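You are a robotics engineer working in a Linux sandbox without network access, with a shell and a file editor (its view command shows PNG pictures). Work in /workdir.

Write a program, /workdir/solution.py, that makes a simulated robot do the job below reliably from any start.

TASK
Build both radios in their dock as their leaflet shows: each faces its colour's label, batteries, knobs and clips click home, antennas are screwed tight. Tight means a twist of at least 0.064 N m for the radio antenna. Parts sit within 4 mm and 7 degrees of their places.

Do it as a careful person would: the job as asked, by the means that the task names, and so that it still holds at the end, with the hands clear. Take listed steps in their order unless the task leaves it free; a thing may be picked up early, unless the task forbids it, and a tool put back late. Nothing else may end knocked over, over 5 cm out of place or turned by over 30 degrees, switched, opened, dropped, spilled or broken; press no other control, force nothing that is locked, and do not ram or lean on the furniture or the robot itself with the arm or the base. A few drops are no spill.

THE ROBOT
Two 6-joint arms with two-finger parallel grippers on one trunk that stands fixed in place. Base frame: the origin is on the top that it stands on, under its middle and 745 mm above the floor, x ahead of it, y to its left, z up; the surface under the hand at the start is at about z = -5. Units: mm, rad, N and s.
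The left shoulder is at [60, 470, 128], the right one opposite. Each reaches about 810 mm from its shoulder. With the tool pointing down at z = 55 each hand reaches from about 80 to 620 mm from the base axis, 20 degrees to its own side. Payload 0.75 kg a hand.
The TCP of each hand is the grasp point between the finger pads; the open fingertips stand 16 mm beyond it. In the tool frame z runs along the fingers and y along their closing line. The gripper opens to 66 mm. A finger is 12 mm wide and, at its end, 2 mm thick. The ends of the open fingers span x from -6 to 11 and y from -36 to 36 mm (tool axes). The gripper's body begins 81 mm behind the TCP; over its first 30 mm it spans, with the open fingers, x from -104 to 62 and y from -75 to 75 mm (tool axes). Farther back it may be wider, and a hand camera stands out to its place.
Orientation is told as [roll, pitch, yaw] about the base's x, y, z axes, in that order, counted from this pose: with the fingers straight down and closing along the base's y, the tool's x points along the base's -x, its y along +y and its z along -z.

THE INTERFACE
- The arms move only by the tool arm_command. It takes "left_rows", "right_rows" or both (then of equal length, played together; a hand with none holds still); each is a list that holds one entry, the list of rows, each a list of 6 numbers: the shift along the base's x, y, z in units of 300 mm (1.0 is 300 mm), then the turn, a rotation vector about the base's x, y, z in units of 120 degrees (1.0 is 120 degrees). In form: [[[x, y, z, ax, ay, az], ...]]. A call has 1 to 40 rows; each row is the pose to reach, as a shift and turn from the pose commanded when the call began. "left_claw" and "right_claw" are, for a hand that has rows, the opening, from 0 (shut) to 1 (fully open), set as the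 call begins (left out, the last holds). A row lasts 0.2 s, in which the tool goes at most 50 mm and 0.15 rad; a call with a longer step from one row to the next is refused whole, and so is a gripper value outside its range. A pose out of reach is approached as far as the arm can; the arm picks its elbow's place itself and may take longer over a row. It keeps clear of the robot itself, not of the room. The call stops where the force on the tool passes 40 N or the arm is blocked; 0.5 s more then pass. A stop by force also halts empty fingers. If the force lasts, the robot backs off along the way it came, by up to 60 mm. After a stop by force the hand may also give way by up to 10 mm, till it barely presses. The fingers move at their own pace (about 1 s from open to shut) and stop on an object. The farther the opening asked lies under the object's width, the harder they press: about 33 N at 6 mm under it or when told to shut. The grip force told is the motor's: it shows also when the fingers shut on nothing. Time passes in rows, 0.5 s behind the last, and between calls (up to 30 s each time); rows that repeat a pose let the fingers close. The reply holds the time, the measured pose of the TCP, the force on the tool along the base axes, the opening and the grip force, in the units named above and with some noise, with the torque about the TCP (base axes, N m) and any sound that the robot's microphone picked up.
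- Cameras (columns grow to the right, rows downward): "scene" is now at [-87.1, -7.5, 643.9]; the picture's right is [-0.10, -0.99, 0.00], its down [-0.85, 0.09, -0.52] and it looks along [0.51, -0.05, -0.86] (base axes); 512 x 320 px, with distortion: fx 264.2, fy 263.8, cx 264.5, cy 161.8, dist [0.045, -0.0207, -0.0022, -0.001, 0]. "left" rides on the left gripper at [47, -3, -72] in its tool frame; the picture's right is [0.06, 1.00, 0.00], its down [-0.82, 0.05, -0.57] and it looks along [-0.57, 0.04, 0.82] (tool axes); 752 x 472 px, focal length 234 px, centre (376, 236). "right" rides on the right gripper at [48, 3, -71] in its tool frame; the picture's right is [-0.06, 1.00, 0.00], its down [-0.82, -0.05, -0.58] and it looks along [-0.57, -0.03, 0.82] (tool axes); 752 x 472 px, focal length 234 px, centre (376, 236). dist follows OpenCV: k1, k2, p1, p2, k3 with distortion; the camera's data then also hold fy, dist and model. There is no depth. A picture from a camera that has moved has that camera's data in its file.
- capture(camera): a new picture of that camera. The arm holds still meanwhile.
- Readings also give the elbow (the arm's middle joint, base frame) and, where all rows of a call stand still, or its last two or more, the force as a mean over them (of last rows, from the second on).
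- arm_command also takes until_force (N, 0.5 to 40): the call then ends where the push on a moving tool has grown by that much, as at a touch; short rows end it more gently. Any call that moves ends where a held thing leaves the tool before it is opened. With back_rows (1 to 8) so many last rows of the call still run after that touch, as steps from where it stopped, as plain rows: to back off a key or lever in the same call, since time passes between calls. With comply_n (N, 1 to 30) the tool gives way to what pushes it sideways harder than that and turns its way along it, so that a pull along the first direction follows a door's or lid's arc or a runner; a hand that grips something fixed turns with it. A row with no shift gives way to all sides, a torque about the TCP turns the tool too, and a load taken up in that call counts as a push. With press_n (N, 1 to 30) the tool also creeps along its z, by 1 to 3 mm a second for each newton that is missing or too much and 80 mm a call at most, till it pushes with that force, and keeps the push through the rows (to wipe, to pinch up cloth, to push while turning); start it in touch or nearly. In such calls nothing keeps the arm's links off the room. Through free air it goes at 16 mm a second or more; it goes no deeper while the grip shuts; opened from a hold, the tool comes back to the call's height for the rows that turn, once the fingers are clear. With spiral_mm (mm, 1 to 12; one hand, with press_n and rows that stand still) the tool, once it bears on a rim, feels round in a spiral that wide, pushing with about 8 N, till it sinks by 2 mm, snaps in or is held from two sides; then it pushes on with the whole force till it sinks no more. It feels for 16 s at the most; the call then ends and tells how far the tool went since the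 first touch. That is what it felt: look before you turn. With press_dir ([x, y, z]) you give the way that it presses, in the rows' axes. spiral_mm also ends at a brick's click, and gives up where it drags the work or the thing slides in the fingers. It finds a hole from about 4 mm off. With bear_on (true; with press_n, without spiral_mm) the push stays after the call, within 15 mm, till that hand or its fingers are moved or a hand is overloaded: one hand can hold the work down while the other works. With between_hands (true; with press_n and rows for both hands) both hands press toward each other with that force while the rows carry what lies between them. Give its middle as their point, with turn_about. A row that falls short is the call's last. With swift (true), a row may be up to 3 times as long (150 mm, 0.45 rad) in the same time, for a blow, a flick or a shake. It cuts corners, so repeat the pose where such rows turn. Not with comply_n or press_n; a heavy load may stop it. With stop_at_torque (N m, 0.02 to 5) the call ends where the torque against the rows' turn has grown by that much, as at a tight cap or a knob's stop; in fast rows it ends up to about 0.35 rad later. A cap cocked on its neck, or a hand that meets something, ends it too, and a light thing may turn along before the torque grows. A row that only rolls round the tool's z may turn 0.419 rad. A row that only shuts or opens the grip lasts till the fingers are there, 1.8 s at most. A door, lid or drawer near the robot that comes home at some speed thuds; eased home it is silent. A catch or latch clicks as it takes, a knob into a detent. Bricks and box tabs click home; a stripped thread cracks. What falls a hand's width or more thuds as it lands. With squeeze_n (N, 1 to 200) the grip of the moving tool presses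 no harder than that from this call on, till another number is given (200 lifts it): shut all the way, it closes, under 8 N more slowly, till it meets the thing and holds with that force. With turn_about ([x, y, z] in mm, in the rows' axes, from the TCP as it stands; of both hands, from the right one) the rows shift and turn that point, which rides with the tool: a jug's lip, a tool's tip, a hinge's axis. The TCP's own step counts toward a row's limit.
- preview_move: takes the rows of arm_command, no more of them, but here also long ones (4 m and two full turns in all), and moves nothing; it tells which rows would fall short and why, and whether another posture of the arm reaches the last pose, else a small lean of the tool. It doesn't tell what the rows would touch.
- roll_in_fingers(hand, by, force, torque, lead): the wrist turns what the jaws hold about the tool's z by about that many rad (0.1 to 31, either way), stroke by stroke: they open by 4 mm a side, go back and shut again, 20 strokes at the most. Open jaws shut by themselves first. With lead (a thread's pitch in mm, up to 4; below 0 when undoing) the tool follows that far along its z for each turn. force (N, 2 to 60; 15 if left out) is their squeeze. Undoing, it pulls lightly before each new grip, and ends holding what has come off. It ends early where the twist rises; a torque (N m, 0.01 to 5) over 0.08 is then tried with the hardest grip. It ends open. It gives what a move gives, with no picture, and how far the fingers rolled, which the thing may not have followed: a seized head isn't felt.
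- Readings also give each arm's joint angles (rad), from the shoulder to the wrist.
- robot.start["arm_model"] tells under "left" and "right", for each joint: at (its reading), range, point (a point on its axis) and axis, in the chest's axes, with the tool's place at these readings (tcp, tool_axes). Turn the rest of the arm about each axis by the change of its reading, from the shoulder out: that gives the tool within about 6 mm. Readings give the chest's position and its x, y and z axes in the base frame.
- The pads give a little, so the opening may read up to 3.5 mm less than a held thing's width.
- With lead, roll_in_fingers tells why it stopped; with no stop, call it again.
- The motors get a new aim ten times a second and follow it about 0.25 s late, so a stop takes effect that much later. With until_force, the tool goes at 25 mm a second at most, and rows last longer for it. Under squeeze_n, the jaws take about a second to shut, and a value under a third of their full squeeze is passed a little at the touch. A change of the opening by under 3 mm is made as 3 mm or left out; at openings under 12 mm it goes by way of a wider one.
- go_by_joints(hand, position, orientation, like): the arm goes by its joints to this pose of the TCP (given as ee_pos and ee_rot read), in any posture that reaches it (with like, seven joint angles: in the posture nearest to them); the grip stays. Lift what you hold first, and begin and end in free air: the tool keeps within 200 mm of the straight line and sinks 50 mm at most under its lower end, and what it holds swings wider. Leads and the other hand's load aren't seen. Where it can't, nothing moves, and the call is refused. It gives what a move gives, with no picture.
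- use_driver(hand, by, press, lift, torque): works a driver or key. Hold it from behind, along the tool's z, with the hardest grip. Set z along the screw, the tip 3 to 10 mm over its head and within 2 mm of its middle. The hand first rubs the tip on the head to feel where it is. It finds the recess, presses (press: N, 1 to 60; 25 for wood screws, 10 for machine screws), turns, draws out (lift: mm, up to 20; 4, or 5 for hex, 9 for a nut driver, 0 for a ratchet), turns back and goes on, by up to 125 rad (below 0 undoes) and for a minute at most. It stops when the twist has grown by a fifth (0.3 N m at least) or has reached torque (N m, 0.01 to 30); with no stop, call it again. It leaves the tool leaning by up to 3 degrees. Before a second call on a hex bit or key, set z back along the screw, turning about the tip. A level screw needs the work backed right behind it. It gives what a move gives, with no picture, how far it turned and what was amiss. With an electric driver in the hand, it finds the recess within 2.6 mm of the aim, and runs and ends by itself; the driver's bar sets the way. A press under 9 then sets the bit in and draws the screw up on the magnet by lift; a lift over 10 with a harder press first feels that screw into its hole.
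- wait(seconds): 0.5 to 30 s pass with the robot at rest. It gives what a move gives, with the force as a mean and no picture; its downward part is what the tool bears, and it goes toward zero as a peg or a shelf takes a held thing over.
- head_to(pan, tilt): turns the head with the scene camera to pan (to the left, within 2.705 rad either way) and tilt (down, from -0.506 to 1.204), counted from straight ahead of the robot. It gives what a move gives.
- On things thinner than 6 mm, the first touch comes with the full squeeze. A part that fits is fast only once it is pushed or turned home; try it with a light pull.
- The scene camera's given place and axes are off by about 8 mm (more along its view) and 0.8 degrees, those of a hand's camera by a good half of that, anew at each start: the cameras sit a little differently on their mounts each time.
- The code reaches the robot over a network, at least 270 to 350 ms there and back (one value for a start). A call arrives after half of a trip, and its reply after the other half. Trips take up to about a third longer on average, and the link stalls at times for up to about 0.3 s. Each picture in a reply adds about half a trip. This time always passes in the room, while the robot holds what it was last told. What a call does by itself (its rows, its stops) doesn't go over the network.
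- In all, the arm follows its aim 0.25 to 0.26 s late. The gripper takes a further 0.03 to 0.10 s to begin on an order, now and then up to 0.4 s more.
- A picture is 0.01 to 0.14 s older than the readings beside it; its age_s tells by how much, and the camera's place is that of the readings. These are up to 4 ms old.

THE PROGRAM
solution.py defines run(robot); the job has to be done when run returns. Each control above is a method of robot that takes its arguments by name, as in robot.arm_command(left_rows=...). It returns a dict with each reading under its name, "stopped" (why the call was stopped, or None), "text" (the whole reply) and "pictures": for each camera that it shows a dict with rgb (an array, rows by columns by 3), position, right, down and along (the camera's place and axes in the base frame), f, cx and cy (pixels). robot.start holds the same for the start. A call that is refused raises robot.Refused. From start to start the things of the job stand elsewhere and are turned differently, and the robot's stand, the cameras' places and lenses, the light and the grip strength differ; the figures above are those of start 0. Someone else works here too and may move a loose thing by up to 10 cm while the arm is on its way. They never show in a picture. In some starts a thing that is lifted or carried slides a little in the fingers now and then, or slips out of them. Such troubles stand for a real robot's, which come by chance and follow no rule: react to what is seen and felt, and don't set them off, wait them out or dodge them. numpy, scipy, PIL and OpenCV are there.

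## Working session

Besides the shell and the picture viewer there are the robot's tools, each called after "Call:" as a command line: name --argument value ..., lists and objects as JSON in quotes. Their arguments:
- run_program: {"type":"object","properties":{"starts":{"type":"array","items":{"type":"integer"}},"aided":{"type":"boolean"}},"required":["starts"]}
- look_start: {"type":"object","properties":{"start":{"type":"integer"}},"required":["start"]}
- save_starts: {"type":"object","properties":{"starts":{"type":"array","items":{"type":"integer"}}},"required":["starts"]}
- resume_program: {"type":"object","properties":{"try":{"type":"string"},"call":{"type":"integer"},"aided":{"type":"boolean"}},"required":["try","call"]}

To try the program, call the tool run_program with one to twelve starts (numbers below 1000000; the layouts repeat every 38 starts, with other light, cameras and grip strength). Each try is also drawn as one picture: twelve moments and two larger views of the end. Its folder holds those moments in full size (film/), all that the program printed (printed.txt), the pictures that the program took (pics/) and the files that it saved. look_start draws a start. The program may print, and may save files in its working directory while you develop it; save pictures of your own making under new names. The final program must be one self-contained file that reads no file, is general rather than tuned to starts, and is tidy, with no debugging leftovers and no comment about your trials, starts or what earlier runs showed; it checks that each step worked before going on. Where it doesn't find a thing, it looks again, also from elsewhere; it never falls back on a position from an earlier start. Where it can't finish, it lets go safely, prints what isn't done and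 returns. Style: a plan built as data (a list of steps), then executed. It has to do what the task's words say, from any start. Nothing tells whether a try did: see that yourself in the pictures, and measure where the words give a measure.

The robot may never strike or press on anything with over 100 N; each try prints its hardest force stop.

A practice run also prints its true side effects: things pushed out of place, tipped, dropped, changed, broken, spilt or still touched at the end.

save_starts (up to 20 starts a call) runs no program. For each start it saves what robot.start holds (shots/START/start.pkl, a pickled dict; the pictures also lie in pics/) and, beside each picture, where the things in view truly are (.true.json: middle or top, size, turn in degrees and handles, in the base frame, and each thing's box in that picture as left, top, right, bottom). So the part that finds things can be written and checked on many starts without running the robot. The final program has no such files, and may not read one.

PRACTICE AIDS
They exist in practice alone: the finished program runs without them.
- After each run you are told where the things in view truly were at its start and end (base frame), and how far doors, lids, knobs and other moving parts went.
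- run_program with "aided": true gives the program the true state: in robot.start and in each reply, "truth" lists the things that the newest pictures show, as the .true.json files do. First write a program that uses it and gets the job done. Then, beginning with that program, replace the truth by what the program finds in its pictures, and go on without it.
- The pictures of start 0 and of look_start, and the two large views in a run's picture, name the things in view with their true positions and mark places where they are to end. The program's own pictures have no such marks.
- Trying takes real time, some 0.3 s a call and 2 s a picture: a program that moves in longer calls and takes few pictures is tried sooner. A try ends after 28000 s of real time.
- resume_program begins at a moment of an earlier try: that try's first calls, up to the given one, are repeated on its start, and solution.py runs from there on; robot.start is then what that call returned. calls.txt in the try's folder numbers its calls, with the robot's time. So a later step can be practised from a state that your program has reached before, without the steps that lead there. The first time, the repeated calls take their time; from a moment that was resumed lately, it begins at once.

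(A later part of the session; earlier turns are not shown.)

```bash
cd /workdir && cat src/a_geometry.py src/b_shapes.py
```

```text
"""Builds the two radios in their dock.

Everything is reckoned in the dock's frame: the origin is under the dock's middle on the board,
x runs from the yellow to the blue label, y away from the labels and z up. Lengths are in mm.
"""
import itertools
from collections import Counter, namedtuple
from functools import cached_property

import cv2
import numpy as np
from scipy import ndimage
from scipy.spatial import ConvexHull
from scipy.spatial.transform import Rotation


class Setback(Exception):
    """A step did not work out; it may be tried again after another look."""


# ---------------------------------------------------------------- poses (4 x 4, also in stacks)

DEG = np.pi / 180
X, Y, Z = np.eye(3)
DICE = np.random.default_rng(0)


def length(v):
    return np.linalg.norm(v, axis=-1)


def unit(v):
    return v / np.maximum(length(v), 1e-9)[..., None]


def rot(vector):
    vector = np.array(vector, float)
    return Rotation.from_rotvec(vector.reshape(-1, 3)).as_matrix().reshape(vector.shape + (3,))


def rotvec(matrix):
    return Rotation.from_matrix(matrix.reshape(-1, 3, 3)).as_rotvec().reshape(matrix.shape[:-1])


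def pose(place=(0, 0, 0), turn=np.eye(3)):
    stack = np.broadcast_shapes(np.shape(place)[:-1], np.shape(turn)[:-2])
    result = np.zeros(stack + (4, 4))
    result[..., :3, :3], result[..., :3, 3], result[..., 3, 3] = turn, place, 1
    return result


def spin(vector):
    return pose(turn=rot(vector))


def inv(frame):
    back = frame[..., :3, :3].swapaxes(-1, -2)
    return pose(-(back @ frame[..., :3, 3:])[..., 0], back)


def carry(frame, points):
    """Points given in the frame (or in each of a stack of frames), in the outer axes."""
    shift = frame[:3, 3] if frame.ndim == 2 else frame[..., None, :3, 3]
    return np.asarray(points, float) @ frame[..., :3, :3].swapaxes(-1, -2) + shift


def moved(frame, step):
    """The frame shifted by step[:3] and turned about its own origin by step[3:], along the outer axes."""
    return pose(frame[..., :3, 3] + step[..., :3], rot(step[..., 3:]) @ frame[..., :3, :3])


def change(start, end):
    """The step with which moved() leads from start to end."""
    turn = end[..., :3, :3] @ start[..., :3, :3].swapaxes(-1, -2)
    return np.concatenate([end[..., :3, 3] - start[..., :3, 3], rotvec(turn)], -1)


def swing(a, b):
    """The shortest turn that takes direction a to direction b."""
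    axis = np.cross(a, b)
    return unit(axis) * np.arctan2(length(axis), np.dot(a, b))


def doubt(shift, turn):
    """The covariance of a step, from its spreads in mm and in degrees."""
    return np.diag(np.r_[np.ones(3) * shift, np.ones(3) * turn * DEG] ** 2)


# ---------------------------------------------------------------- solids

# Each ink is the mix of red, green and blue that is higher inside an outline than outside.
NONE, DARK, LIGHT, YELLOW, BLUE, RED, GREY = range(7)
INKS = np.array([[0, 0, 0], [-.33, -.34, -.33], [.33, .34, .33], [.5, .5, -1], [-1, 0, 1],
                 [1, -.5, -.5], [.33, .34, .33]], np.float32)


class Solid:
    """A convex piece: the hull of some corners, grown by a rounding."""

    def __init__(self, corners, ink=NONE, rounding=0.0, spacing=2.5):
        self.corners, self.ink, self.rounding, self.spacing = np.array(corners, float), ink, rounding, spacing
        hull = ConvexHull(self.corners)
        planes = hull.equations[np.unique(hull.equations.round(3) + 0.0, axis=0, return_index=True)[1]]
        self.normals, self.offsets = planes[:, :3], planes[:, 3] - rounding
        edges = {}
        for i, near in enumerate(hull.neighbors):
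            for j in near:
                one, other = hull.equations[i, :3], hull.equations[j, :3]
                if i < j and one @ other < 0.9999:
                    edges[tuple(sorted(set(hull.simplices[i]) & set(hull.simplices[j])))] = one, other
        samples = []
        for (i, j), (one, other) in sorted(edges.items()):
            a, run = self.corners[i], self.corners[j] - self.corners[i]
            count = int(length(run) / spacing + 0.73)
            samples += [(a + run * (k + .5) / count, run / count, one, other) for k in range(count)]
        self.samples = np.array(samples).reshape(-1, 4, 3)

    def distance(self, columns):
        return (self.normals @ columns + self.offsets[:, None]).max(0)

    def entry(self, eye, points):
        """At what share of the way from the eye to each point the piece begins (inf: missed)."""
        slope, height = (points - eye) @ self.normals.T, self.normals @ eye + self.offsets
        cut = -height / np.where(np.abs(slope) < 1e-9, 1e-9, slope)
        near, far = np.where(slope < 0, cut, 0).max(1), np.where(slope >= 0, cut, np.inf).min(1)
        return np.where(near < far, near, np.inf)

    def outline(self, eye):
        """Points of the outline as seen from the eye, the way out of it at each, and the angle that each spans."""
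        point, run, one, other = self.samples.transpose(1, 0, 2)
        ray = point - eye
        rim = ((ray * one).sum(1) + self.rounding) * ((ray * other).sum(1) + self.rounding) < 0
        across = np.cross(run[rim], ray[rim])
        out = unit(across) * np.sign((across * (one + other)[rim]).sum(1))[:, None]
        return point[rim] + self.rounding * out, out, length(across) / length(ray[rim]) ** 2


def box(x, y, z, ink=NONE, rounding=0.0, spacing=2.5):
    spans = [(min(span) + rounding, max(span) - rounding) for span in (x, y, z)]
    return Solid(list(itertools.product(*spans)), ink, rounding, spacing)


def lathe(x, y, rings, ink=NONE, rounding=0.0, spacing=2.0, sides=20):
    """An upright round piece; rings are (height, radius)."""
    angles = (np.arange(sides) + .5) * 2 * np.pi / sides
    low, high = rings[0][0] + rounding, rings[-1][0] - rounding
    return Solid([(x + (r - rounding) * np.cos(a), y + (r - rounding) * np.sin(a), np.clip(z, low, high))
                  for z, r in rings for a in angles], ink, rounding, spacing)


class Shape:
    """Solids that form one rigid thing, with points spread over its edges."""

    def __init__(self, *solids):
        self.solids = solids
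        rims = np.vstack([s.samples[:, 0] + s.rounding * unit(s.samples[:, 2] + s.samples[:, 3]) for s in solids])
        self.points = rims[np.unique(np.round(rims / 4.5), axis=0, return_index=True)[1]]
        self.low = np.min([s.corners.min(0) - s.rounding for s in solids], 0)
        self.high = np.max([s.corners.max(0) + s.rounding for s in solids], 0)
        self.middle, self.radius = (self.low + self.high) / 2, length(self.high - self.low) / 2

    def joined(self, other, place):
        return Shape(*self.solids, *[Solid(s.corners + place, s.ink, s.rounding, s.spacing) for s in other.solids])


class Thing:
    """A shape at a pose."""

    def __init__(self, shape, frame=np.eye(4)):
        self.shape, self.pose = shape, frame

    @property
    def middle(self):
        return carry(self.pose, self.shape.middle)

    def distance(self, points, within=np.inf):
        """How far the points are from the thing; beyond `within` a lower bound will do."""
        back, half = inv(self.pose), (self.shape.high - self.shape.low)[:, None] / 2
        local = back[:3, :3] @ np.reshape(points, (-1, 3)).T + back[:3, 3:]
        bound = np.sqrt((np.maximum(np.abs(local - self.shape.middle[:, None]) - half, 0) ** 2).sum(0))
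        near = np.flatnonzero(bound <= within)
        exact = np.min([solid.distance(local[:, near]) for solid in self.shape.solids], 0)
        bound[near] = np.where(bound[near] > 0, np.maximum(exact, bound[near]), exact)
        return bound.reshape(np.shape(points)[:-1])

    def meets(self, eye, points):
        """For each solid: which rays from the eye through the points pass near, its ink and its entry on them."""
        ray, centre = unit(points - eye), self.middle - eye
        near = np.flatnonzero(centre @ centre - np.maximum(ray @ centre, 0) ** 2 < self.shape.radius ** 2)
        if len(near):
            back = inv(self.pose)
            eye, local = carry(back, eye), carry(back, points[near])
            for solid in self.shape.solids:
                yield near, solid.ink, solid.entry(eye, local)


def in_sight(eye, point, things):
    return all(entry[0] > 1 for thing in things for _, _, entry in thing.meets(eye, point[None]))


def trace(*what):  # DEBUG
    print(*["(" + " ".join("%g" % (round(x, 1) + 0) for x in w) + ")" if isinstance(w, np.ndarray) else round(w, 2) if isinstance(w, float) else w for w in what], file=open("trace.txt", "a"))  # DEBUG


# ---------------------------------------------------------------- the things of the job

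TABLE_Z = -10.0
DOCK_TOP = 42.0
SIDES = (-1, 1)

DOCK = Thing(Shape(
    box((-100, 100), (-55, 55), (0, DOCK_TOP), DARK, 2, 4),
    box((-78, -22), (-49, -30), (42.1, 42.3), YELLOW), box((22, 78), (-49, -30), (42.1, 42.3), BLUE),
    *[box((s * 20.5, s * 79.5), (-21.5, 21.5), (42, 42.05), DARK) for s in SIDES]))
BOARD = Thing(Shape(box((-380, 380), (-110, 130), (-.6, -.5), LIGHT, 0, 8),
                    box((-379.5, 379.5), (-109.5, 129.5), (TABLE_Z, -.7), spacing=50)))
BOARD_RIM = Thing(Shape(*[box((s * 379, s * 380), (-110, 130), (TABLE_Z, 0), spacing=50) for s in SIDES],
                        *[box((-380, 380), (y - .5, y + .5), (TABLE_Z, 0), spacing=50) for y in (-110, 130)]))
STANDS = [Thing(shape, pose((s * x, y, 0))) for s in SIDES for x, y, shape in (
    (270, 70, Shape(*[box((-20, 20), (k * 9, k * 13), (0, 18), GREY, .5) for k in SIDES])),
    (325, -30, Shape(box((-12, 12), (-8, 8), (0, 62), GREY, 1))),
    (345, 70, Shape(lathe(0, 0, [(0, 12), (10, 12)], GREY))))]
FIXTURES = [DOCK, BOARD] + STANDS
SHEET = np.array([(-210, -92, 1), (210, -92, 1), (210, 43, 265), (-210, 43, 265)], float)
LEAFLET = Shape(Solid([*SHEET - 4 * Y, (-210, 96, 0), (210, 96, 0)], spacing=50))


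def body_shape(ink):
    """A radio's body, from the middle of its underside; the screen looks along -y."""
    return Shape(box((-28, 28), (-20, 2), (0, 110), ink, 4), box((-28, 28), (-8, 20), (0, 26), ink, 3.6),
                 *[box((s * 25, s * 28), (-2, 13.6), (22, 84.5), ink, .5) for s in SIDES],
                 *[lathe(x, -9, [(110, 3), (118, 3)], sides=8) for x in (-19.3, 0, 19.3)],
                 box((-22, 22), (-20.3, -20.1), (37, 102), DARK), box((-28.3, -28.1), (-15, -3), (58, 90), DARK))


BATTERY = Shape(box((-24, 24), (-8, 8), (0, 78), DARK, 2), box((-17, 17), (8.1, 8.3), (20, 50), LIGHT))
CLIP = Shape(box((-15, 15), (-10.5, 10.5), (55, 68), DARK, 1.8), box((-12, 12), (7.6, 10.5), (0, 56), DARK, .4))
GREY_KNOB = Shape(lathe(0, 0, [(0, 7.4), (22, 7.4)], GREY, 1.2, 1.2))
RED_KNOB = Shape(lathe(0, 0, [(0, 7.1), (17, 7.1)], RED, 1, 1.2))
ANTENNA = Shape(lathe(0, 0, [(0, 7.5), (46, 7.5), (55, 5.5)], DARK), lathe(0, 0, [(53, 5.5), (85, 5)], DARK, 1))


def finger_pieces(sections, side, ink=NONE, spacing=4.0):
    """Solids between cross-sections (z, x from, x to, y from, y to); y counts outward from the pad."""
    rings = [[(x, side * y, z) for x in (x0, x1) for y in (y0, y1)] for z, x0, x1, y0, y1 in sections]
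    return [Solid(a + b, ink, 0, spacing) for a, b in zip(rings, rings[1:])]


FINGER_TIP = [(16, -1.47, 8.37, 0, 1.88), (-15, -12.67, 14.62, 3.09, 15.43)]
FINGER_ROOT = [(-14, -12.67, 14.62, 2.8, 15.43), (-35, -27, 22, 4, 25), (-45, -31, 29, 5, 28),
               (-56, -31, 29, 5.5, 29), (-72, -22, 22, 5.5, 30)]
FINGERS = [Shape(*finger_pieces(FINGER_TIP, s, DARK, 1), *finger_pieces(FINGER_ROOT, s, spacing=12)) for s in SIDES]
OPEN = 66.0


def fingers_at(tool, gap):
    return [Thing(shape, tool @ pose(Y * s * gap / 2)) for s, shape in zip(SIDES, FINGERS)]


# ---------------------------------------------------------------- kinds of parts and ways to hold them

PAD_X, TIP_Z = 3.5, 16.0  # the middle of the pads and the fingers' ends, in the tool's frame
PINCH = np.array([PAD_X, 0, 12])
Grip = namedtuple("Grip", "pose width opening cost")


class Kind:
    """A kind of part; its rests are the tilts about x, in degrees, at which it can be put down."""

    def __init__(self, name, shape, ink, is_round, rests, holds):
        self.name, self.shape, self.ink, self.round, self.rests, self.grips = name, shape, ink, is_round, rests, holds
        self.footprint = np.prod(sorted(shape.high - shape.low)[:2])


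TILTS = [0, 180] + [s * t for s in SIDES for t in (15, 30, 38, 45, 52, 60, 75, 90, 105, 120, 135, 150)]


def grips(across, width, points, fits, cost=0.0, tilts=TILTS, way=-Z):
    """Tool poses in a part's frame that pinch it at these points, coming this way or tilted away from it.

    Each fit tells how far the fingertips pass the point, and how much wider than the part they open.
    """
    found = []
    for (k, point), tilt, (n, (depth, play)), s in itertools.product(enumerate(points), tilts, enumerate(fits), SIDES):
        along = rot(across * tilt * DEG) @ way
        turn = np.stack([np.cross(s * across, along), s * across, along], 1)
        tool = pose(point - turn @ (PAD_X, 0, TIP_Z - depth), turn)
        found.append(Grip(tool, width, min(width + play, OPEN), cost + .5 * k + 1.5 * n))
    return found


DEEP, SHALLOW = [(7, 12), (3, 12), (2, 6)], [(6, 12), (3, 12), (.5, 12), (.5, 6)]
BODY_GRIPS = (grips(Y, 22, [(0, -9, 94), (0, -9, 60), (0, -9, 103)], [(18, 12), (7, 12)])
              + grips(X, 56, [(0, -9, 97), (0, -7, 50), (0, 0, 16)], [(6, 12)], 1))
YELLOW_BODY = Kind("yellow body", body_shape(YELLOW), YELLOW, False, (0, 96, -90), BODY_GRIPS)
BLUE_BODY = Kind("blue body", body_shape(BLUE), BLUE, False, (0, 96, -90), BODY_GRIPS)
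BATTERIES = Kind("battery", BATTERY, DARK, False, (0, 90, -90),
                 grips(X, 48, [(0, 0, 66), (0, 0, 39), (0, 0, 10)], DEEP) + grips(Y, 16, [(0, 0, 64)], DEEP[:1], 1)
                 + grips(X, 48, [(0, 3.5, 72), (0, 5.5, 72)], DEEP[:2], 0, [0]))
CLIPS = Kind("clip", CLIP, DARK, False, (72, -90),
             grips(X, 30, [(0, 0, 61.5), (0, 5, 61.5)], [(13, 12)] + DEEP) + grips(Y, 21, [(0, 0, 61.5)], DEEP[:1], 1)
             + grips(X, 24, [(0, 9, 38), (0, 9, 20)], SHALLOW[1::2], 4, [s * t for s in SIDES for t in (45, 70, 95)]))
GREY_KNOBS = Kind("grey knob", GREY_KNOB, GREY, True, (0, 90, -90),
                  grips(X, 14.8, [(0, 0, 11), (0, 0, 15)], SHALLOW) + grips(Z, 22, [(0, 0, 11)], SHALLOW, 1, [0], -Y))
RED_KNOBS = Kind("red knob", RED_KNOB, RED, True, (0, 90, -90),
                 grips(X, 14.2, [(0, 0, 10)], SHALLOW) + grips(Z, 17, [(0, 0, 8.5)], SHALLOW, 1, [0], -Y))
ANTENNAS = Kind("antenna", ANTENNA, DARK, True, (0, 90, -90), grips(X, 15, [(0, 0, 38)], SHALLOW))
KNOBS = GREY_KNOBS, RED_KNOBS


class Part(Thing):
    """A thing to be built in, with the views that show it where it is now."""

    def __init__(self, kind, frame, views=()):
        super().__init__(kind.shape, frame)
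        self.kind, self.views, self.doubtful = kind, list(views), False

    def flip(self, axis):
        self.pose = self.pose @ pose(self.shape.middle, rot(axis * np.pi)) @ pose(-self.shape.middle)
        return self
```

```bash
cd /workdir && cat src/c_vision.py
```

```text
# ---------------------------------------------------------------- pictures and outlines

def camera_pose(picture):
    turn = np.stack([picture["right"], picture["down"], picture["along"]], 1)
    return pose(picture["position"], rot(rotvec(turn)))


def sample(image, pixels, smooth=True, outside=None):
    """The image's values at these pixels (an array of any shape whose last axis is column, row)."""
    flat = pixels.reshape(-1, 2).astype(np.float32)
    rows = np.pad(flat, ((0, 1024 - len(flat) % 1024), (0, 0))).reshape(-1, 1024, 2)
    border = dict(borderMode=cv2.BORDER_REPLICATE) if outside is None else dict(borderValue=(outside,) * 4)
    values = cv2.remap(image, np.clip(rows, -9, 9999), None, int(smooth), **border)
    return values.reshape((-1,) + image.shape[2:])[:len(flat)].reshape(pixels.shape[:-1] + image.shape[2:])


class View:
    """A picture without distortion, and the pose of the camera that took it."""

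    def __init__(self, picture, frame):
        self.rgb, self.f, self.pose = np.ascontiguousarray(picture["rgb"], np.uint8), picture["f"], frame
        self.centre = np.array([picture["cx"], picture["cy"]]) - .5
        if "dist" in picture:
            lens = np.array([[self.f, 0, self.centre[0]], [0, picture["fy"], self.centre[1]], [0, 0, 1]])
            plain = lens.copy()
            plain[1, 1] = self.f
            self.rgb = cv2.undistort(self.rgb, lens, np.array(picture["dist"], float), None, plain)
        self.blind, self.blurred = np.zeros(self.rgb.shape[:2], np.uint8), {}

    @property
    def eye(self):
        return self.pose[:3, 3]

    def project(self, points):
        local = carry(inv(self.pose), points)
        return self.f * local[..., :2] / np.maximum(local[..., 2:], 1e-3) + self.centre

    def on_level(self, pixels, height):
        """Where the rays of these pixels meet the level plane at that height."""
        rays = np.c_[(pixels - self.centre) / self.f, np.ones(len(pixels))] @ self.pose[:3, :3].T
        return self.eye + rays * (height - self.eye[2]) / rays[:, 2:]

    def shows(self, points):
        return sample(self.blind, self.project(points), False, 1) == 0

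    def cover(self, things, margin=0):
        """The mask of the pixels that the things take up, widened by a margin."""
        mask = np.zeros_like(self.blind)
        for thing in things:
            eye = carry(inv(thing.pose), self.eye)
            for solid in thing.shape.solids:
                points = carry(thing.pose, np.vstack([solid.corners, solid.outline(eye)[0]]))
                points = points[(points - self.eye) @ self.pose[:3, 2] > 5]
                if len(points) > 2:
                    corners = cv2.convexHull(np.round(self.project(points) * 4).astype(np.int32))
                    cv2.fillConvexPoly(mask, corners, 1, shift=2)
        return cv2.dilate(mask, np.ones((2 * margin + 1,) * 2, np.uint8))

    def outline(self, thing, others=()):
        """The visible points of a thing's outline, the way out of it at each, their inks and their weights."""
        eye, solids = carry(inv(thing.pose), self.eye), thing.shape.solids
        rims = {k: solid.outline(eye) for k, solid in enumerate(solids) if solid.ink != NONE}
        owner = np.concatenate([np.full(len(rim[0]), k) for k, rim in rims.items()])
        points, out, spans = (np.concatenate(column) for column in zip(*rims.values()))
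        points, out = carry(thing.pose, points), out @ thing.pose[:3, :3].T
        inks = np.array([solid.ink for solid in solids])[owner]
        is_print = np.array([np.ptp(solid.corners, axis=0).min() < .3 for solid in solids])[owner]
        beside, first, behind = points + out * np.where(is_print, 0, .3)[:, None], np.full(len(inks), np.inf), 0 * inks
        for other in dict.fromkeys([thing, *others]):
            for k, (near, ink, entry) in enumerate(other.meets(self.eye, beside)):
                closer = (entry < first[near]) & ((other is not thing) | (owner[near] != k))
                first[near[closer]], behind[near[closer]] = entry[closer], ink
        seen = self.shows(points) & (first > .998)
        weight = np.minimum(spans * self.f / 3, 2) * np.where((behind == inks) & ~is_print, .2, 1)
        return points[seen], out[seen], inks[seen], weight[seen]

    def outlines(self, things, others=()):
        return [np.concatenate(column) for column in zip(*[self.outline(t, [*things, *others]) for t in things])]

    def contrast(self, pixels, out, inks, blur):
        """How well (-1 to 1) the picture, blurred by so many pixels, shows outline points at these pixels."""
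        if blur not in self.blurred:
            self.blurred[blur] = cv2.GaussianBlur(self.rgb, (0, 0), blur * .6)
        normal, seen = unit((out @ self.pose[:3, :3])[:, :2]), sample(self.blind, pixels, False, 1) == 0
        if GREY in inks:
            return self.relief(pixels, normal) * seen
        inner, outer = (sample(self.blurred[blur], pixels + s * blur * normal).astype(np.float32) for s in SIDES)
        drop = np.einsum("...ij,ij->...i", inner - outer, INKS[inks]) / ((inner + outer) @ INKS[LIGHT] / 2 + 15)
        return np.tanh(2.5 * drop) * seen

    def relief(self, pixels, normal):
        """The contrast of a grey knob: it has a sharp rim, a shadow all round and an even tone."""
        far_in, inner, outer, shade, far_out, clear = (sample(self.tone, pixels + k * normal) for k in (-3, -1, 1, 2, 3, 6))
        middle = sample(self.tone, (pixels + 2 * pixels.mean(-2, keepdims=True)) / 3).mean(-1, keepdims=True)
        sharp = np.tanh(60 * np.abs(inner - outer - (far_in - far_out) / 3))
        return .67 * sharp + .33 * np.tanh(80 * (clear - shade)) - .3 * (np.abs(far_in - middle) > .4)

    @cached_property
    def tone(self):
        return np.log(cv2.GaussianBlur(self.rgb @ INKS[LIGHT], (0, 0), .7) + 15)

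    @cached_property
    def white(self):
        """The colour of the bright ground."""
        return np.median(self.rgb[self.tone >= np.percentile(self.tone[self.blind == 0], 70)], 0).astype(np.float32)

    def edges(self, points, out, inks, reach):
        """The picture's edges across each outline point: how many pixels beyond it, and how clear (0 to 1)."""
        normal = unit((out @ self.pose[:3, :3])[:, :2])[:, None]
        steps = np.arange(-reach - 2, reach + 2.1, .5)
        pixels = self.project(points)[:, None] + normal * steps[:, None]
        colours = np.mean([sample(self.rgb, pixels + n * normal[..., ::-1] * (-1, 1)) for n in (-1, 0, 1)], 0, np.float32)
        fall, light = colours[:, 1:-5] - colours[:, 5:-1], colours @ INKS[LIGHT]
        drop = (fall @ INKS[inks][..., None])[..., 0]
        drop[inks == GREY] = 1.5 * length(fall[inks == GREY])
        before, at, after = drop[:, :-2], drop[:, 1:-1], drop[:, 2:]
        peak = (at >= before) & (at > after) & (sample(self.blind, pixels[:, 4:-4], False, 1) == 0)
        offsets = steps[4:-4] + np.clip((before - after) / np.minimum(before - 2 * at + after, -1e-6), -1, 1) / 4
        glare = .9 * (light[:, 8:] - light[:, :-8]) / (light[:, 8:] + light[:, :-8] + 1)  # light spreads into dark
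        return offsets + glare, peak * np.tanh(np.maximum(at / (light[:, 4:-4] + 15) - .04, 0) / .25)

    def gains(self, points, out, pivot):
        """By how many pixels each outline point moves outward with a step about the pivot."""
        depth = (points - self.eye) @ self.pose[:3, 2]
        gain = out * (self.f / depth / length((out @ self.pose[:3, :3])[:, :2]))[:, None]
        return np.c_[gain, np.cross(points - pivot, gain)]

    def pull(self, outline, pivot, reach):
        """Normal equations (6 x 7) for the step about the pivot that lays an outline on the picture's edges."""
        points, out, inks, weight = outline
        if not len(points):
            return np.zeros((6, 7))
        offsets, clear = self.edges(points, out, inks, reach)
        best = np.arange(len(points)), (clear * np.exp(-.5 * (offsets / reach) ** 2)).argmax(1)
        rows, scale = self.gains(points, out, pivot), max(reach / 3.5, .6)
        weight = weight * clear[best] / (1 + (offsets[best] / scale) ** 2) ** 2 / (2 * scale) ** 2
        return (rows * weight[:, None]).T @ np.c_[rows, offsets[best]]

    def ballot(self, outline, pivot, reach):
        """A function that tells, for many steps about the pivot, how much of the outline comes to lie on edges."""
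        points, out, inks, weight = outline
        clear, rows = self.edges(points, out, inks, reach)[1] ** .7, self.gains(points, out, pivot)

        def count(steps, slack):
            bell = -np.linspace(-1, 1, int(4 * slack) + 1) ** 2
            table = np.pad(ndimage.grey_dilation(clear, structure=bell[None]), ((0, 0), (1, 1)), constant_values=.1)
            cells = np.clip((2 * (steps @ rows.T + reach) + 1.5).astype(int), 0, table.shape[1] - 1)
            return table[np.arange(len(rows)), cells] @ weight

        return count

    def support(self, outline):
        """How much of the outline lies on an edge of the picture, and how much there is of it."""
        *marks, weight = outline
        if not len(weight):
            return np.zeros(2)
        offsets, clear = self.edges(*marks, 2)
        return np.array([weight @ (np.clip(1.8 - np.abs(offsets), 0, 1) * (clear > .1)).max(1), weight.sum()])


def share_of(support):
    return support[0] / max(support[1], 5)


def settle(frame, pull, reaches, spread, prior=None):
    """Moves a pose onto the pictures' edges; pull(pose, reach) gives the normal equations."""
    prior, stiffness = frame if prior is None else prior, np.linalg.inv(spread)
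    for reach in reaches:
        system = pull(frame, reach)
        frame = moved(frame, np.linalg.solve(system[:, :6] + stiffness, system[:, 6] + stiffness @ change(frame, prior)))
    return frame


def hunt(frame, spread, merit, rounds, count=400):
    """Random search that narrows in on the pose of highest merit(poses, round)."""
    mean = np.zeros(6)
    for stage in rounds:
        steps = mean + DICE.standard_normal((count, 6)) @ np.linalg.cholesky(spread + doubt(.01, .001)).T
        best = steps[np.argsort(-merit(moved(frame, steps), stage))[:count // 16]]
        mean, spread = best.mean(0), 1.2 * np.cov(best.T) + .05 * spread
    return moved(frame, mean)


def fixture_pull(view, others, reach):
    system = view.pull(view.outlines(FIXTURES, others), view.eye, reach)
    system[:, 6] *= -1
    return system


def locate_camera(view, spread, others=()):
    """Finds a view's pose from the dock and the board; returns the share of their outline that fits."""
    prior = view.pose
    points, out, inks, _ = view.outlines([DOCK, BOARD], others)
    chosen = DICE.permutation(np.flatnonzero(length(points - view.eye) < 2 * view.eye[2] + 100))[:400]
    if len(chosen) < 20:
        return 0.0
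    points, out, inks = points[chosen], out[chosen], inks[chosen]

    def seen_from(frames):
        return view.project(carry(prior @ inv(frames), points))

    def merit(frames, blur):
        return view.contrast(seen_from(frames), out, inks, blur).mean(1)

    def pull(frame, reach):
        view.pose = frame
        return fixture_pull(view, others, reach)

    scatter = np.median(length(seen_from(moved(prior, DICE.multivariate_normal(np.zeros(6), spread, 30))).std(0)))
    start = hunt(prior, spread, merit, (7, 7, 5, 5, 4, 3, 2), 600) if scatter > 2.5 else prior
    view.pose = settle(start, pull, (7, 5, 3, 2, 2) if scatter > 1 else (5, 3, 2), spread, prior)
    return share_of(view.support(view.outlines([DOCK, BOARD], others)))
```

```bash
cd /workdir && cat src/d_arm.py src/e_room.py
```

```text
# ---------------------------------------------------------------- an arm

UPPER_ARM, FOREARM, HAND = np.array([59.55, 0, 300]), 300.0, 199.7
EASY_SPAN = 584.0  # from shoulder to wrist
LOWEST = np.array([-3.0, -1.7, .47, -2.6, .3, -2.97])
HIGHEST = np.array([3.0, 1.17, 2.95, 2.6, 2.1, 2.97])
SAG = np.array([0, -.017, -.007, 0, 0, 0])  # by how much a joint's aim has to lead it against gravity
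FRICTION = np.array([.002, .010, .005, .0025, .003, .002])  # and against friction, either way
STIFFNESS = np.array([43, 265, 227, 10, 37, 10]) * 1000.0  # N mm per rad
DOWN = np.diag([-1.0, 1, -1])


def links(joints):
    """Elbow and tool pose, seen from the shoulder."""
    q = np.moveaxis(np.asarray(joints), -1, 0)[..., None]
    waist = rot(Z * q[0])
    elbow, forearm = waist @ rot(Y * q[1]) @ UPPER_ARM, waist @ rot(Y * (q[1] + q[2]))
    hand = forearm @ rot(Z * q[3]) @ rot(Y * q[4]) @ rot(Z * q[5])
    return elbow, pose(elbow + forearm[..., 2] * FOREARM + hand[..., 2] * HAND, hand)


def joints_for(tool):
    """The joint angles for a tool pose seen from the shoulder; out of reach, the elbow comes out straight."""
    x, y, z = np.moveaxis(tool[..., :3, 3] - tool[..., :3, 2] * HAND, -1, 0)
    span, upper, crank = np.sqrt(x * x + y * y + z * z), length(UPPER_ARM), np.arctan2(UPPER_ARM[0], UPPER_ARM[2])
    waist = np.arctan2(y, x)
    lean = np.arctan2(np.hypot(x, y), z)
    lean -= np.arccos(np.clip((upper ** 2 + span ** 2 - FOREARM ** 2) / (2 * upper * span), -1, 1))
    bend = np.arccos(np.clip((span ** 2 - upper ** 2 - FOREARM ** 2) / (2 * upper * FOREARM), -1, 1))
    m = (rot(Z * waist[..., None]) @ rot(Y * (lean + bend)[..., None])).swapaxes(-1, -2) @ tool[..., :3, :3]
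    return np.stack([waist, lean - crank, bend + crank, np.arctan2(m[..., 1, 2], m[..., 0, 2]),
                     np.arccos(np.clip(m[..., 2, 2], -1, 1)), np.arctan2(m[..., 2, 1], -m[..., 2, 0])], -1)


def within_limits(joints):
    bracket_free = (joints[..., 4] < 1.8) | (np.abs(joints[..., 5]) < 2.1)
    return ((joints > LOWEST) & (joints < HIGHEST)).all(-1) & bracket_free


class Calibration:
    """Learns from the hand's pictures where the shoulder, the joints' zeros and the camera truly are."""

    LOOSE = np.r_[[12] * 3, [1.2 * DEG] * 3, np.array([.1, 1, 1, 4, 2, 2]) * DEG, [4] * 3, [.7 * DEG] * 3]
    NOISE = doubt(.35, .08)

    def __init__(self, shoulder, mount):
        self.nominal = shoulder, mount
        self.errors, self.spread = np.zeros(18), np.diag(self.LOOSE ** 2)
        self.sightings, self.finger_sighting = [], None

    def shoulder(self, errors=None):
        return moved(self.nominal[0], (self.errors if errors is None else errors)[..., :6])

    def mount(self, errors=None):
        return moved(self.nominal[1], (self.errors if errors is None else errors)[..., 12:])

    def tool(self, joints, errors=None):
        errors = self.errors if errors is None else errors
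        return self.shoulder(errors) @ links(joints + errors[..., 6:12])[1]

    def elbow(self, joints):
        return carry(self.shoulder(), links(joints + self.errors[6:12])[0])

    def camera(self, joints, errors=None):
        return self.tool(joints, errors) @ self.mount(errors)

    def joints(self, tool):
        return joints_for(inv(self.shoulder()) @ tool) - self.errors[6:12]

    def slopes(self, model):
        """How a pose that depends on the errors changes with each of them (... x 6 x 18)."""
        trials = self.errors + np.diag(self.LOOSE) * 1e-3
        here = model(self.errors)
        steps = change(here, model(trials.reshape((18,) + (1,) * (here.ndim - 2) + (18,))))
        return np.moveaxis(steps, 0, -1) / (self.LOOSE * 1e-3)

    def camera_doubt(self, joints):
        slopes = self.slopes(lambda errors: self.camera(joints, errors))
        return slopes @ self.spread @ slopes.T + self.NOISE

    def add(self, joints, camera, system):
        """Takes in that the camera was found at that pose, with the normal equations that held it there."""
        self.sightings.append((joints, camera, np.linalg.solve(np.eye(6) + system[:, :6] @ self.NOISE, system)))
        self.solve()

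    def add_fingers(self, mount, system):
        self.finger_sighting = mount, np.linalg.solve(np.eye(6) + system[:, :6] @ doubt(.15, .03), system)
        self.solve()

    def solve(self):
        joints, cameras, systems = (np.array(column) for column in zip(*self.sightings))
        terms = [(lambda errors: self.camera(joints, errors), cameras, systems)]
        if self.finger_sighting:
            terms.append((lambda errors: self.mount(errors) @ np.eye(4)[None], *(a[None] for a in self.finger_sighting)))
        for robust in (0, 1, 1):
            matrix, vector = np.diag(self.LOOSE ** -2.0), -self.errors / self.LOOSE ** 2
            for model, found, system in terms:
                miss, slopes = change(found, model(self.errors))[..., None], self.slopes(model)
                strain = system[..., :6] @ miss
                trusted = slopes.swapaxes(1, 2) / (1 + robust * (miss * strain).sum(1) / 20)[..., None]
                matrix += (trusted @ system[..., :6] @ slopes).sum(0)
                vector += (trusted @ (system[..., 6:] - strain)).sum(0)[:, 0]
            self.spread = np.linalg.inv(matrix)
            self.errors = self.errors + self.spread @ vector


class Arm:
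    """One arm: its readings, its moves in the dock's frame and its camera."""

    def __init__(self, robot, side):
        self.robot, self.side, self.name = robot, side, "left" if side < 0 else "right"
        self.shoulder = pose((60, -470 * side, 128))
        self.heard = ""
        self.read(robot.start)
        self.lead = np.clip(0, SAG - FRICTION, SAG + FRICTION)  # of each joint's aim over the joint
        self.mount = inv(self.shoulder @ links(self.joints)[1]) @ camera_pose(robot.start["pictures"][self.name])
        self.rest = joints_for(pose((210, 0, 170), DOWN))
        self.model = self.base = self.load = self.grasp = None

    def read(self, reply):
        turn = Rotation.from_euler("xyz", reply[self.name + "_ee_rot"]).as_matrix() @ DOWN
        self.joints = joints_for(inv(self.shoulder) @ pose(reply[self.name + "_ee_pos"], turn))
        self.gap, self.force = reply[self.name + "_finger_gap"], np.array(reply[self.name + "_wrist_force"])
        self.twist = -turn[:, 2] @ reply[self.name + "_moment"]
        self.heard += str(reply.get("heard") or "")
        return reply

    @property
    def tool(self):
        return self.model.tool(self.joints)

    def eased(self, tool):
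        """The tool pose, leaned toward the shoulder about its fingertips where the arm would else be stretched."""
        outward = tool[..., :3, 3] - self.model.shoulder()[:3, 3]
        lean = np.clip((length(outward - tool[..., :3, 2] * HAND) - EASY_SPAN) / (.85 * HAND), 0, .4)
        step = np.concatenate([0 * outward, unit(np.cross(outward, Z)) * lean[..., None]], -1)
        return moved(tool @ pose(PINCH), step) @ pose(-PINCH)

    def follow(self, path, gap=None, dwell=1, push=None, **options):
        """Goes through these joint angles, one a row, aiming ahead of each joint by what it trails.

        A move that is to end in touch has a push: so many newtons are to bear straight down at its end.
        """
        if gap is not None:
            options[self.name + "_claw"] = float(np.clip(gap / OPEN, 0, 1))
        steps = np.diff([self.joints, *path], axis=0)
        aims = path + SAG + FRICTION * np.sign(steps) * (np.abs(steps) > 5e-4)
        if push:
            levers = (links(path[-1])[1][2, 3] - links(path[-1] + 1e-3 * np.eye(6))[1][:, 2, 3]) / 1e-3
            aims += np.linspace(.5, 1, len(aims) + 1)[1:, None] * push * levers / STIFFNESS
        aims = np.vstack([aims] + [aims[-1]] * dwell)
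        for batch in np.split(aims, range(40, len(aims), 40)):
            rows = change(links(self.joints + self.lead)[1], links(batch)[1]) / np.repeat([300, 120 * DEG], 3)
            reply = self.read(self.robot.arm_command(**{self.name + "_rows": [rows.tolist()]}, **options))
            self.lead = np.clip(0 if reply["stopped"] else batch[-1] - self.joints, SAG - FRICTION, SAG + FRICTION)
            if reply["stopped"]:
                return reply
        sliding = np.abs(steps[-2:].sum(0)) > 2 * FRICTION + .005
        self.lead = np.where(sliding, aims[-1] - path[-1], self.lead) if push is None else aims[-1] - self.joints
        return reply

    def ease_off(self):
        self.follow([self.joints] * 2)

    def stay(self, rows, gap=None, **options):
        if gap is not None:
            options[self.name + "_claw"] = float(np.clip(gap / OPEN, 0, 1))
        return self.read(self.robot.arm_command(**{self.name + "_rows": [[[0] * 6] * rows]}, **options))

    def paced(self, corners, speed=34.0):
        """Rows along straight pieces between joint angles, gathering and losing speed gently."""
        corners = [self.joints, *corners]
        fine = np.vstack([np.linspace(a, b, 40) for a, b in zip(corners, corners[1:])])
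        steps = change(links(fine[:-1])[1], links(fine[1:])[1])
        cost = np.max([length(steps[:, :3]) / speed, length(steps[:, 3:]) / .115, np.abs(np.diff(fine, axis=0)).max(1) / .16], 0)
        way = np.r_[0, np.cumsum(cost + 1e-9)]
        count = int(way[-1] + 1.9)
        pace = np.minimum(1, .55 * np.minimum(np.arange(count) + 1, count - np.arange(count)))
        marks = np.cumsum(pace) / pace.sum() * way[-1]
        return np.stack([np.interp(marks, way, column) for column in fine.T], 1)

    def line(self, goal, start=None):
        """Joint angles along the straight line of the tool to a pose."""
        start = self.tool if start is None else start
        step = change(start, goal)
        count = int(max(length(step[:3]) / 8, length(step[3:]) / .08)) + 1
        return self.model.joints(moved(start, np.linspace(0, 1, count + 1)[1:, None] * step))

    def slide(self, goal, speed=12.0, **options):
        return self.follow(self.paced(self.line(goal), speed), **options)

    def trim(self, goal, point, within=.7, height=1.5):
        """Brings a point of the tool to where the goal has it; the outer joints, which stick least, do the last bit."""
        target, outer = carry(goal, point), np.eye(6)[2:5]
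        for _ in range(6):
            miss = target - carry(self.tool, point)
            if length(miss[:2]) > 3.5 or length(change(self.tool, goal)[3:]) > 1.5 * DEG:
                self.slide(goal)
            elif length(miss[:2]) > within or abs(miss[2]) > height:
                slopes = (carry(self.model.tool(self.joints + 1e-3 * outer), [point])[:, 0] - target + miss) / 1e-3
                used = slice(0 if abs(miss[2]) > .7 * height or abs(goal[2, 2]) < .9 else 1, 3)
                weight = np.array([1, 1, .5])
                step = np.linalg.lstsq((slopes[used] * weight).T, miss * weight, rcond=.1)[0] @ outer[used]
                self.follow([self.joints + .8 * step])
            else:
                break
        _ > 3 and trace("trim", _, target - carry(self.tool, point), change(self.tool, goal)[3:] / DEG)  # DEBUG

    def roll(self, angle, pace, **options):
        """Turns the hand about its own axis, by so many rad a row."""
        axis, count = links(self.joints + self.lead)[1][:3, 2], int(abs(angle) / pace) + 1
        turns = rotvec(rot(np.minimum(np.arange(1, count + 3) / count, 1)[:, None] * angle * axis))
        rows = np.c_[0 * turns, turns / (120 * DEG)]
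        return self.read(self.robot.arm_command(**{self.name + "_rows": [rows.tolist()]}, **options))

    def grip(self, gap, **options):
        return self.stay(2, gap, **options)

    def capture(self):
        """A view from the hand's camera at the pose that the calibration expects."""
        picture = self.robot.capture(camera=self.name)["pictures"][self.name]
        view = View(picture, self.model.camera(self.joints))
        view.blind = view.cover(fingers_at(self.tool, self.gap), 4 if self.model.finger_sighting else 14)
        view.arm, view.joints = self, self.joints
        return view


# ---------------------------------------------------------------- keeping clear

def finger_balls():
    """Balls (x, y, z, radius) on the skin of a finger; y counts outward from the pad."""
    sections = np.array([(-70, -25, 25, 6, 30), (-50, -31, 30, 6, 28), (-35, -26, 24, 5, 25),
                         (-15, -16.5, 16.5, 3, 17), (0, -9, 13, 1.2, 10), (16, -2, 9, 0, 2.5)])
    balls = []
    for z in (16, 12, 8, 4, 0, -5, -10, -15, -22, -29, -36, -44, -52, -61):
        x0, x1, y0, y1 = (np.interp(z, sections[:, 0], column) for column in sections.T[1:])
        spacing = 6 - (z - 16) / 10
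        across = [(x, y) for x in np.linspace(x0, x1, int((x1 - x0) / spacing) + 2) for y in (y0, y1)]
        along = [(x, y) for x in (x0, x1) for y in np.linspace(y0, y1, int((y1 - y0) / spacing) + 2)[1:-1]]
        balls += [(x, y, z, 0) for x, y in across + along]
    return np.array(balls)


FINGER_BALLS = finger_balls()
HAND_BALLS = np.array([(x, y, -85, 20) for x in (-22, 0, 22) for y in np.linspace(-63, 63, 7)]
                      + [(x, y, -115, 29) for x in (-54, -79, -104) for y in (-13, 13)]
                      + [(0, 0, z, 40) for z in (-115, -145, -175, -205)] + [(47, 0, -82, 19)])
FOREARM_SHARES, FOREARM_RADIUS = np.linspace(0, .9, 8)[:, None], 42.0
TRUNK = Shape(lathe(0, 0, [(-20, 58), (50, 58)], spacing=30), lathe(0, 0, [(0, 35), (700, 35)], spacing=30))
ARM_BASE = Shape(box((-200, 104), (-104, 104), (-150, -107), spacing=50),
                 *[lathe(0, 0, [(-128, radius), (top, radius)], spacing=30) for top, radius in ((-98, 104), (-47, 78), (50, 58))])


def hand_balls(gap, load=None, grasp=None):
    """Groups of balls that stand for the hand, and for the shape that it holds by that grasp, in the tool's frame."""
    fingers = np.vstack([(FINGER_BALLS + (0, gap / 2, 0, 0)) * (1, s, 1, 1) for s in SIDES])
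    groups = [HAND_BALLS, fingers[fingers[:, 2] > -12], fingers[fingers[:, 2] <= -12]]
    return groups + ([np.pad(carry(inv(grasp), load.points), ((0, 0), (0, 1)))] if load else [])


def room_for(centres, radii, things, within):
    """For each set of balls, how far it stays from the table and the things, up to `within`."""
    room = np.minimum((centres[..., 2] - radii).min(-1) - TABLE_Z, within)
    reach, columns = within + np.max(radii), np.ascontiguousarray(centres.swapaxes(1, 2))
    low, high = columns.min(2), columns.max(2)
    for thing in things:
        corners = carry(thing.pose, list(itertools.product(*zip(thing.shape.low, thing.shape.high))))
        near = (room > -3) & (low < corners.max(0) + reach).all(1) & (high > corners.min(0) - reach).all(1)
        if near.any():
            room[near] = np.minimum(room[near], (thing.distance(centres[near], reach) - radii).min(-1))
    return room


def hand_room(tools, balls, things, within=15.0):
    room = np.full(len(tools), float(within))
    for group in balls:
        open_ = room > -3
        room[open_] = np.minimum(room[open_], room_for(carry(tools[open_], group[:, :3]), group[:, 3], things, within))
    return room


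def forearm(arm, joints):
    elbows, wrists = arm.model.elbow(joints), carry(arm.model.tool(joints), [-Z * HAND])
    return elbows[:, None] * (1 - FOREARM_SHARES) + wrists * FOREARM_SHARES


def arm_room(arm, joints, balls, things, within=15.0):
    return np.minimum(hand_room(arm.model.tool(joints), balls, things, within),
                      room_for(forearm(arm, joints), FOREARM_RADIUS, things, within))


def arm_as_things(arm):
    """Coarse hulls around an arm's links, for the other arm to keep off."""
    star = np.array(list(itertools.product((-1, 1), repeat=3))) * .85
    balls, elbow = np.vstack(hand_balls(arm.gap)), arm.model.elbow(arm.joints)
    hand = carry(arm.tool, (balls[:, None, :3] + star * (balls[:, None, 3:] + 3)).reshape(-1, 3))
    limbs = [np.vstack([end + star * FOREARM_RADIUS for end in (elbow, other)])
             for other in (carry(arm.tool, -Z * HAND), arm.model.shoulder()[:3, 3])]
    return [Thing(Shape(Solid(corners, spacing=30))) for corners in [hand] + limbs]


def find_way(arm, goal, balls, things):
    """Joint angles to pass on a free way to the goal, or None."""
    ends = np.array([arm.joints, goal])
    room_at_ends = np.minimum(arm_room(arm, ends, balls, things, 20) - 1.5, 18)
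    tips = arm.model.tool(ends)[:, :3, 3]

    def free(a, b):
        path = np.linspace(a, b, int(np.max(np.abs(b - a) * (6, 6, 5, 2, 2.5, 1.3)) * 6) + 2)
        away = length(arm.model.tool(path)[:, None, :3, 3] - tips)
        needed = np.minimum((room_at_ends + .15 * np.maximum(away - 10, 0)).min(1), 18)
        return within_limits(path[away.min(1) > 60]).all() and (arm_room(arm, path, balls, things, 20) >= needed).all()

    def raised(joints, by):
        higher = arm.model.joints(moved(arm.model.tool(joints), np.r_[Z * by, 0, 0, 0]))
        higher[[3, 5]] = np.where(np.abs(higher - joints)[[3, 5]].max() < 1, higher[[3, 5]], joints[[3, 5]])
        return np.clip(higher, LOWEST + .02, np.minimum(HIGHEST - .02, (9, 9, 9, 9, 1.78, 9)))

    if free(*ends):
        return [goal]
    for up, down in ((60, 0), (0, 60), (60, 60), (130, 0), (0, 130), (130, 60), (60, 130), (130, 130), (220, 220)):
        corners = [ends[0], raised(ends[0], up), raised(goal, down), goal]
        if all(free(a, b) for a, b in zip(corners, corners[1:])):
            return corners[1:]
    for _ in range(150):
        drawn = [raised(end, DICE.uniform(30, 200)) + DICE.normal(size=6) * (.15, .1, .1, .2, .1, .3)
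                 + DICE.uniform(0, .4) * np.array([0, -1, 1, 0, 0, 0]) for end in ends]
        corners = [ends[0], *np.clip(drawn, LOWEST + .02, HIGHEST - .02), goal]
        if all(free(a, b) for a, b in zip(corners, corners[1:])):
            return corners[1:]
    return None
```

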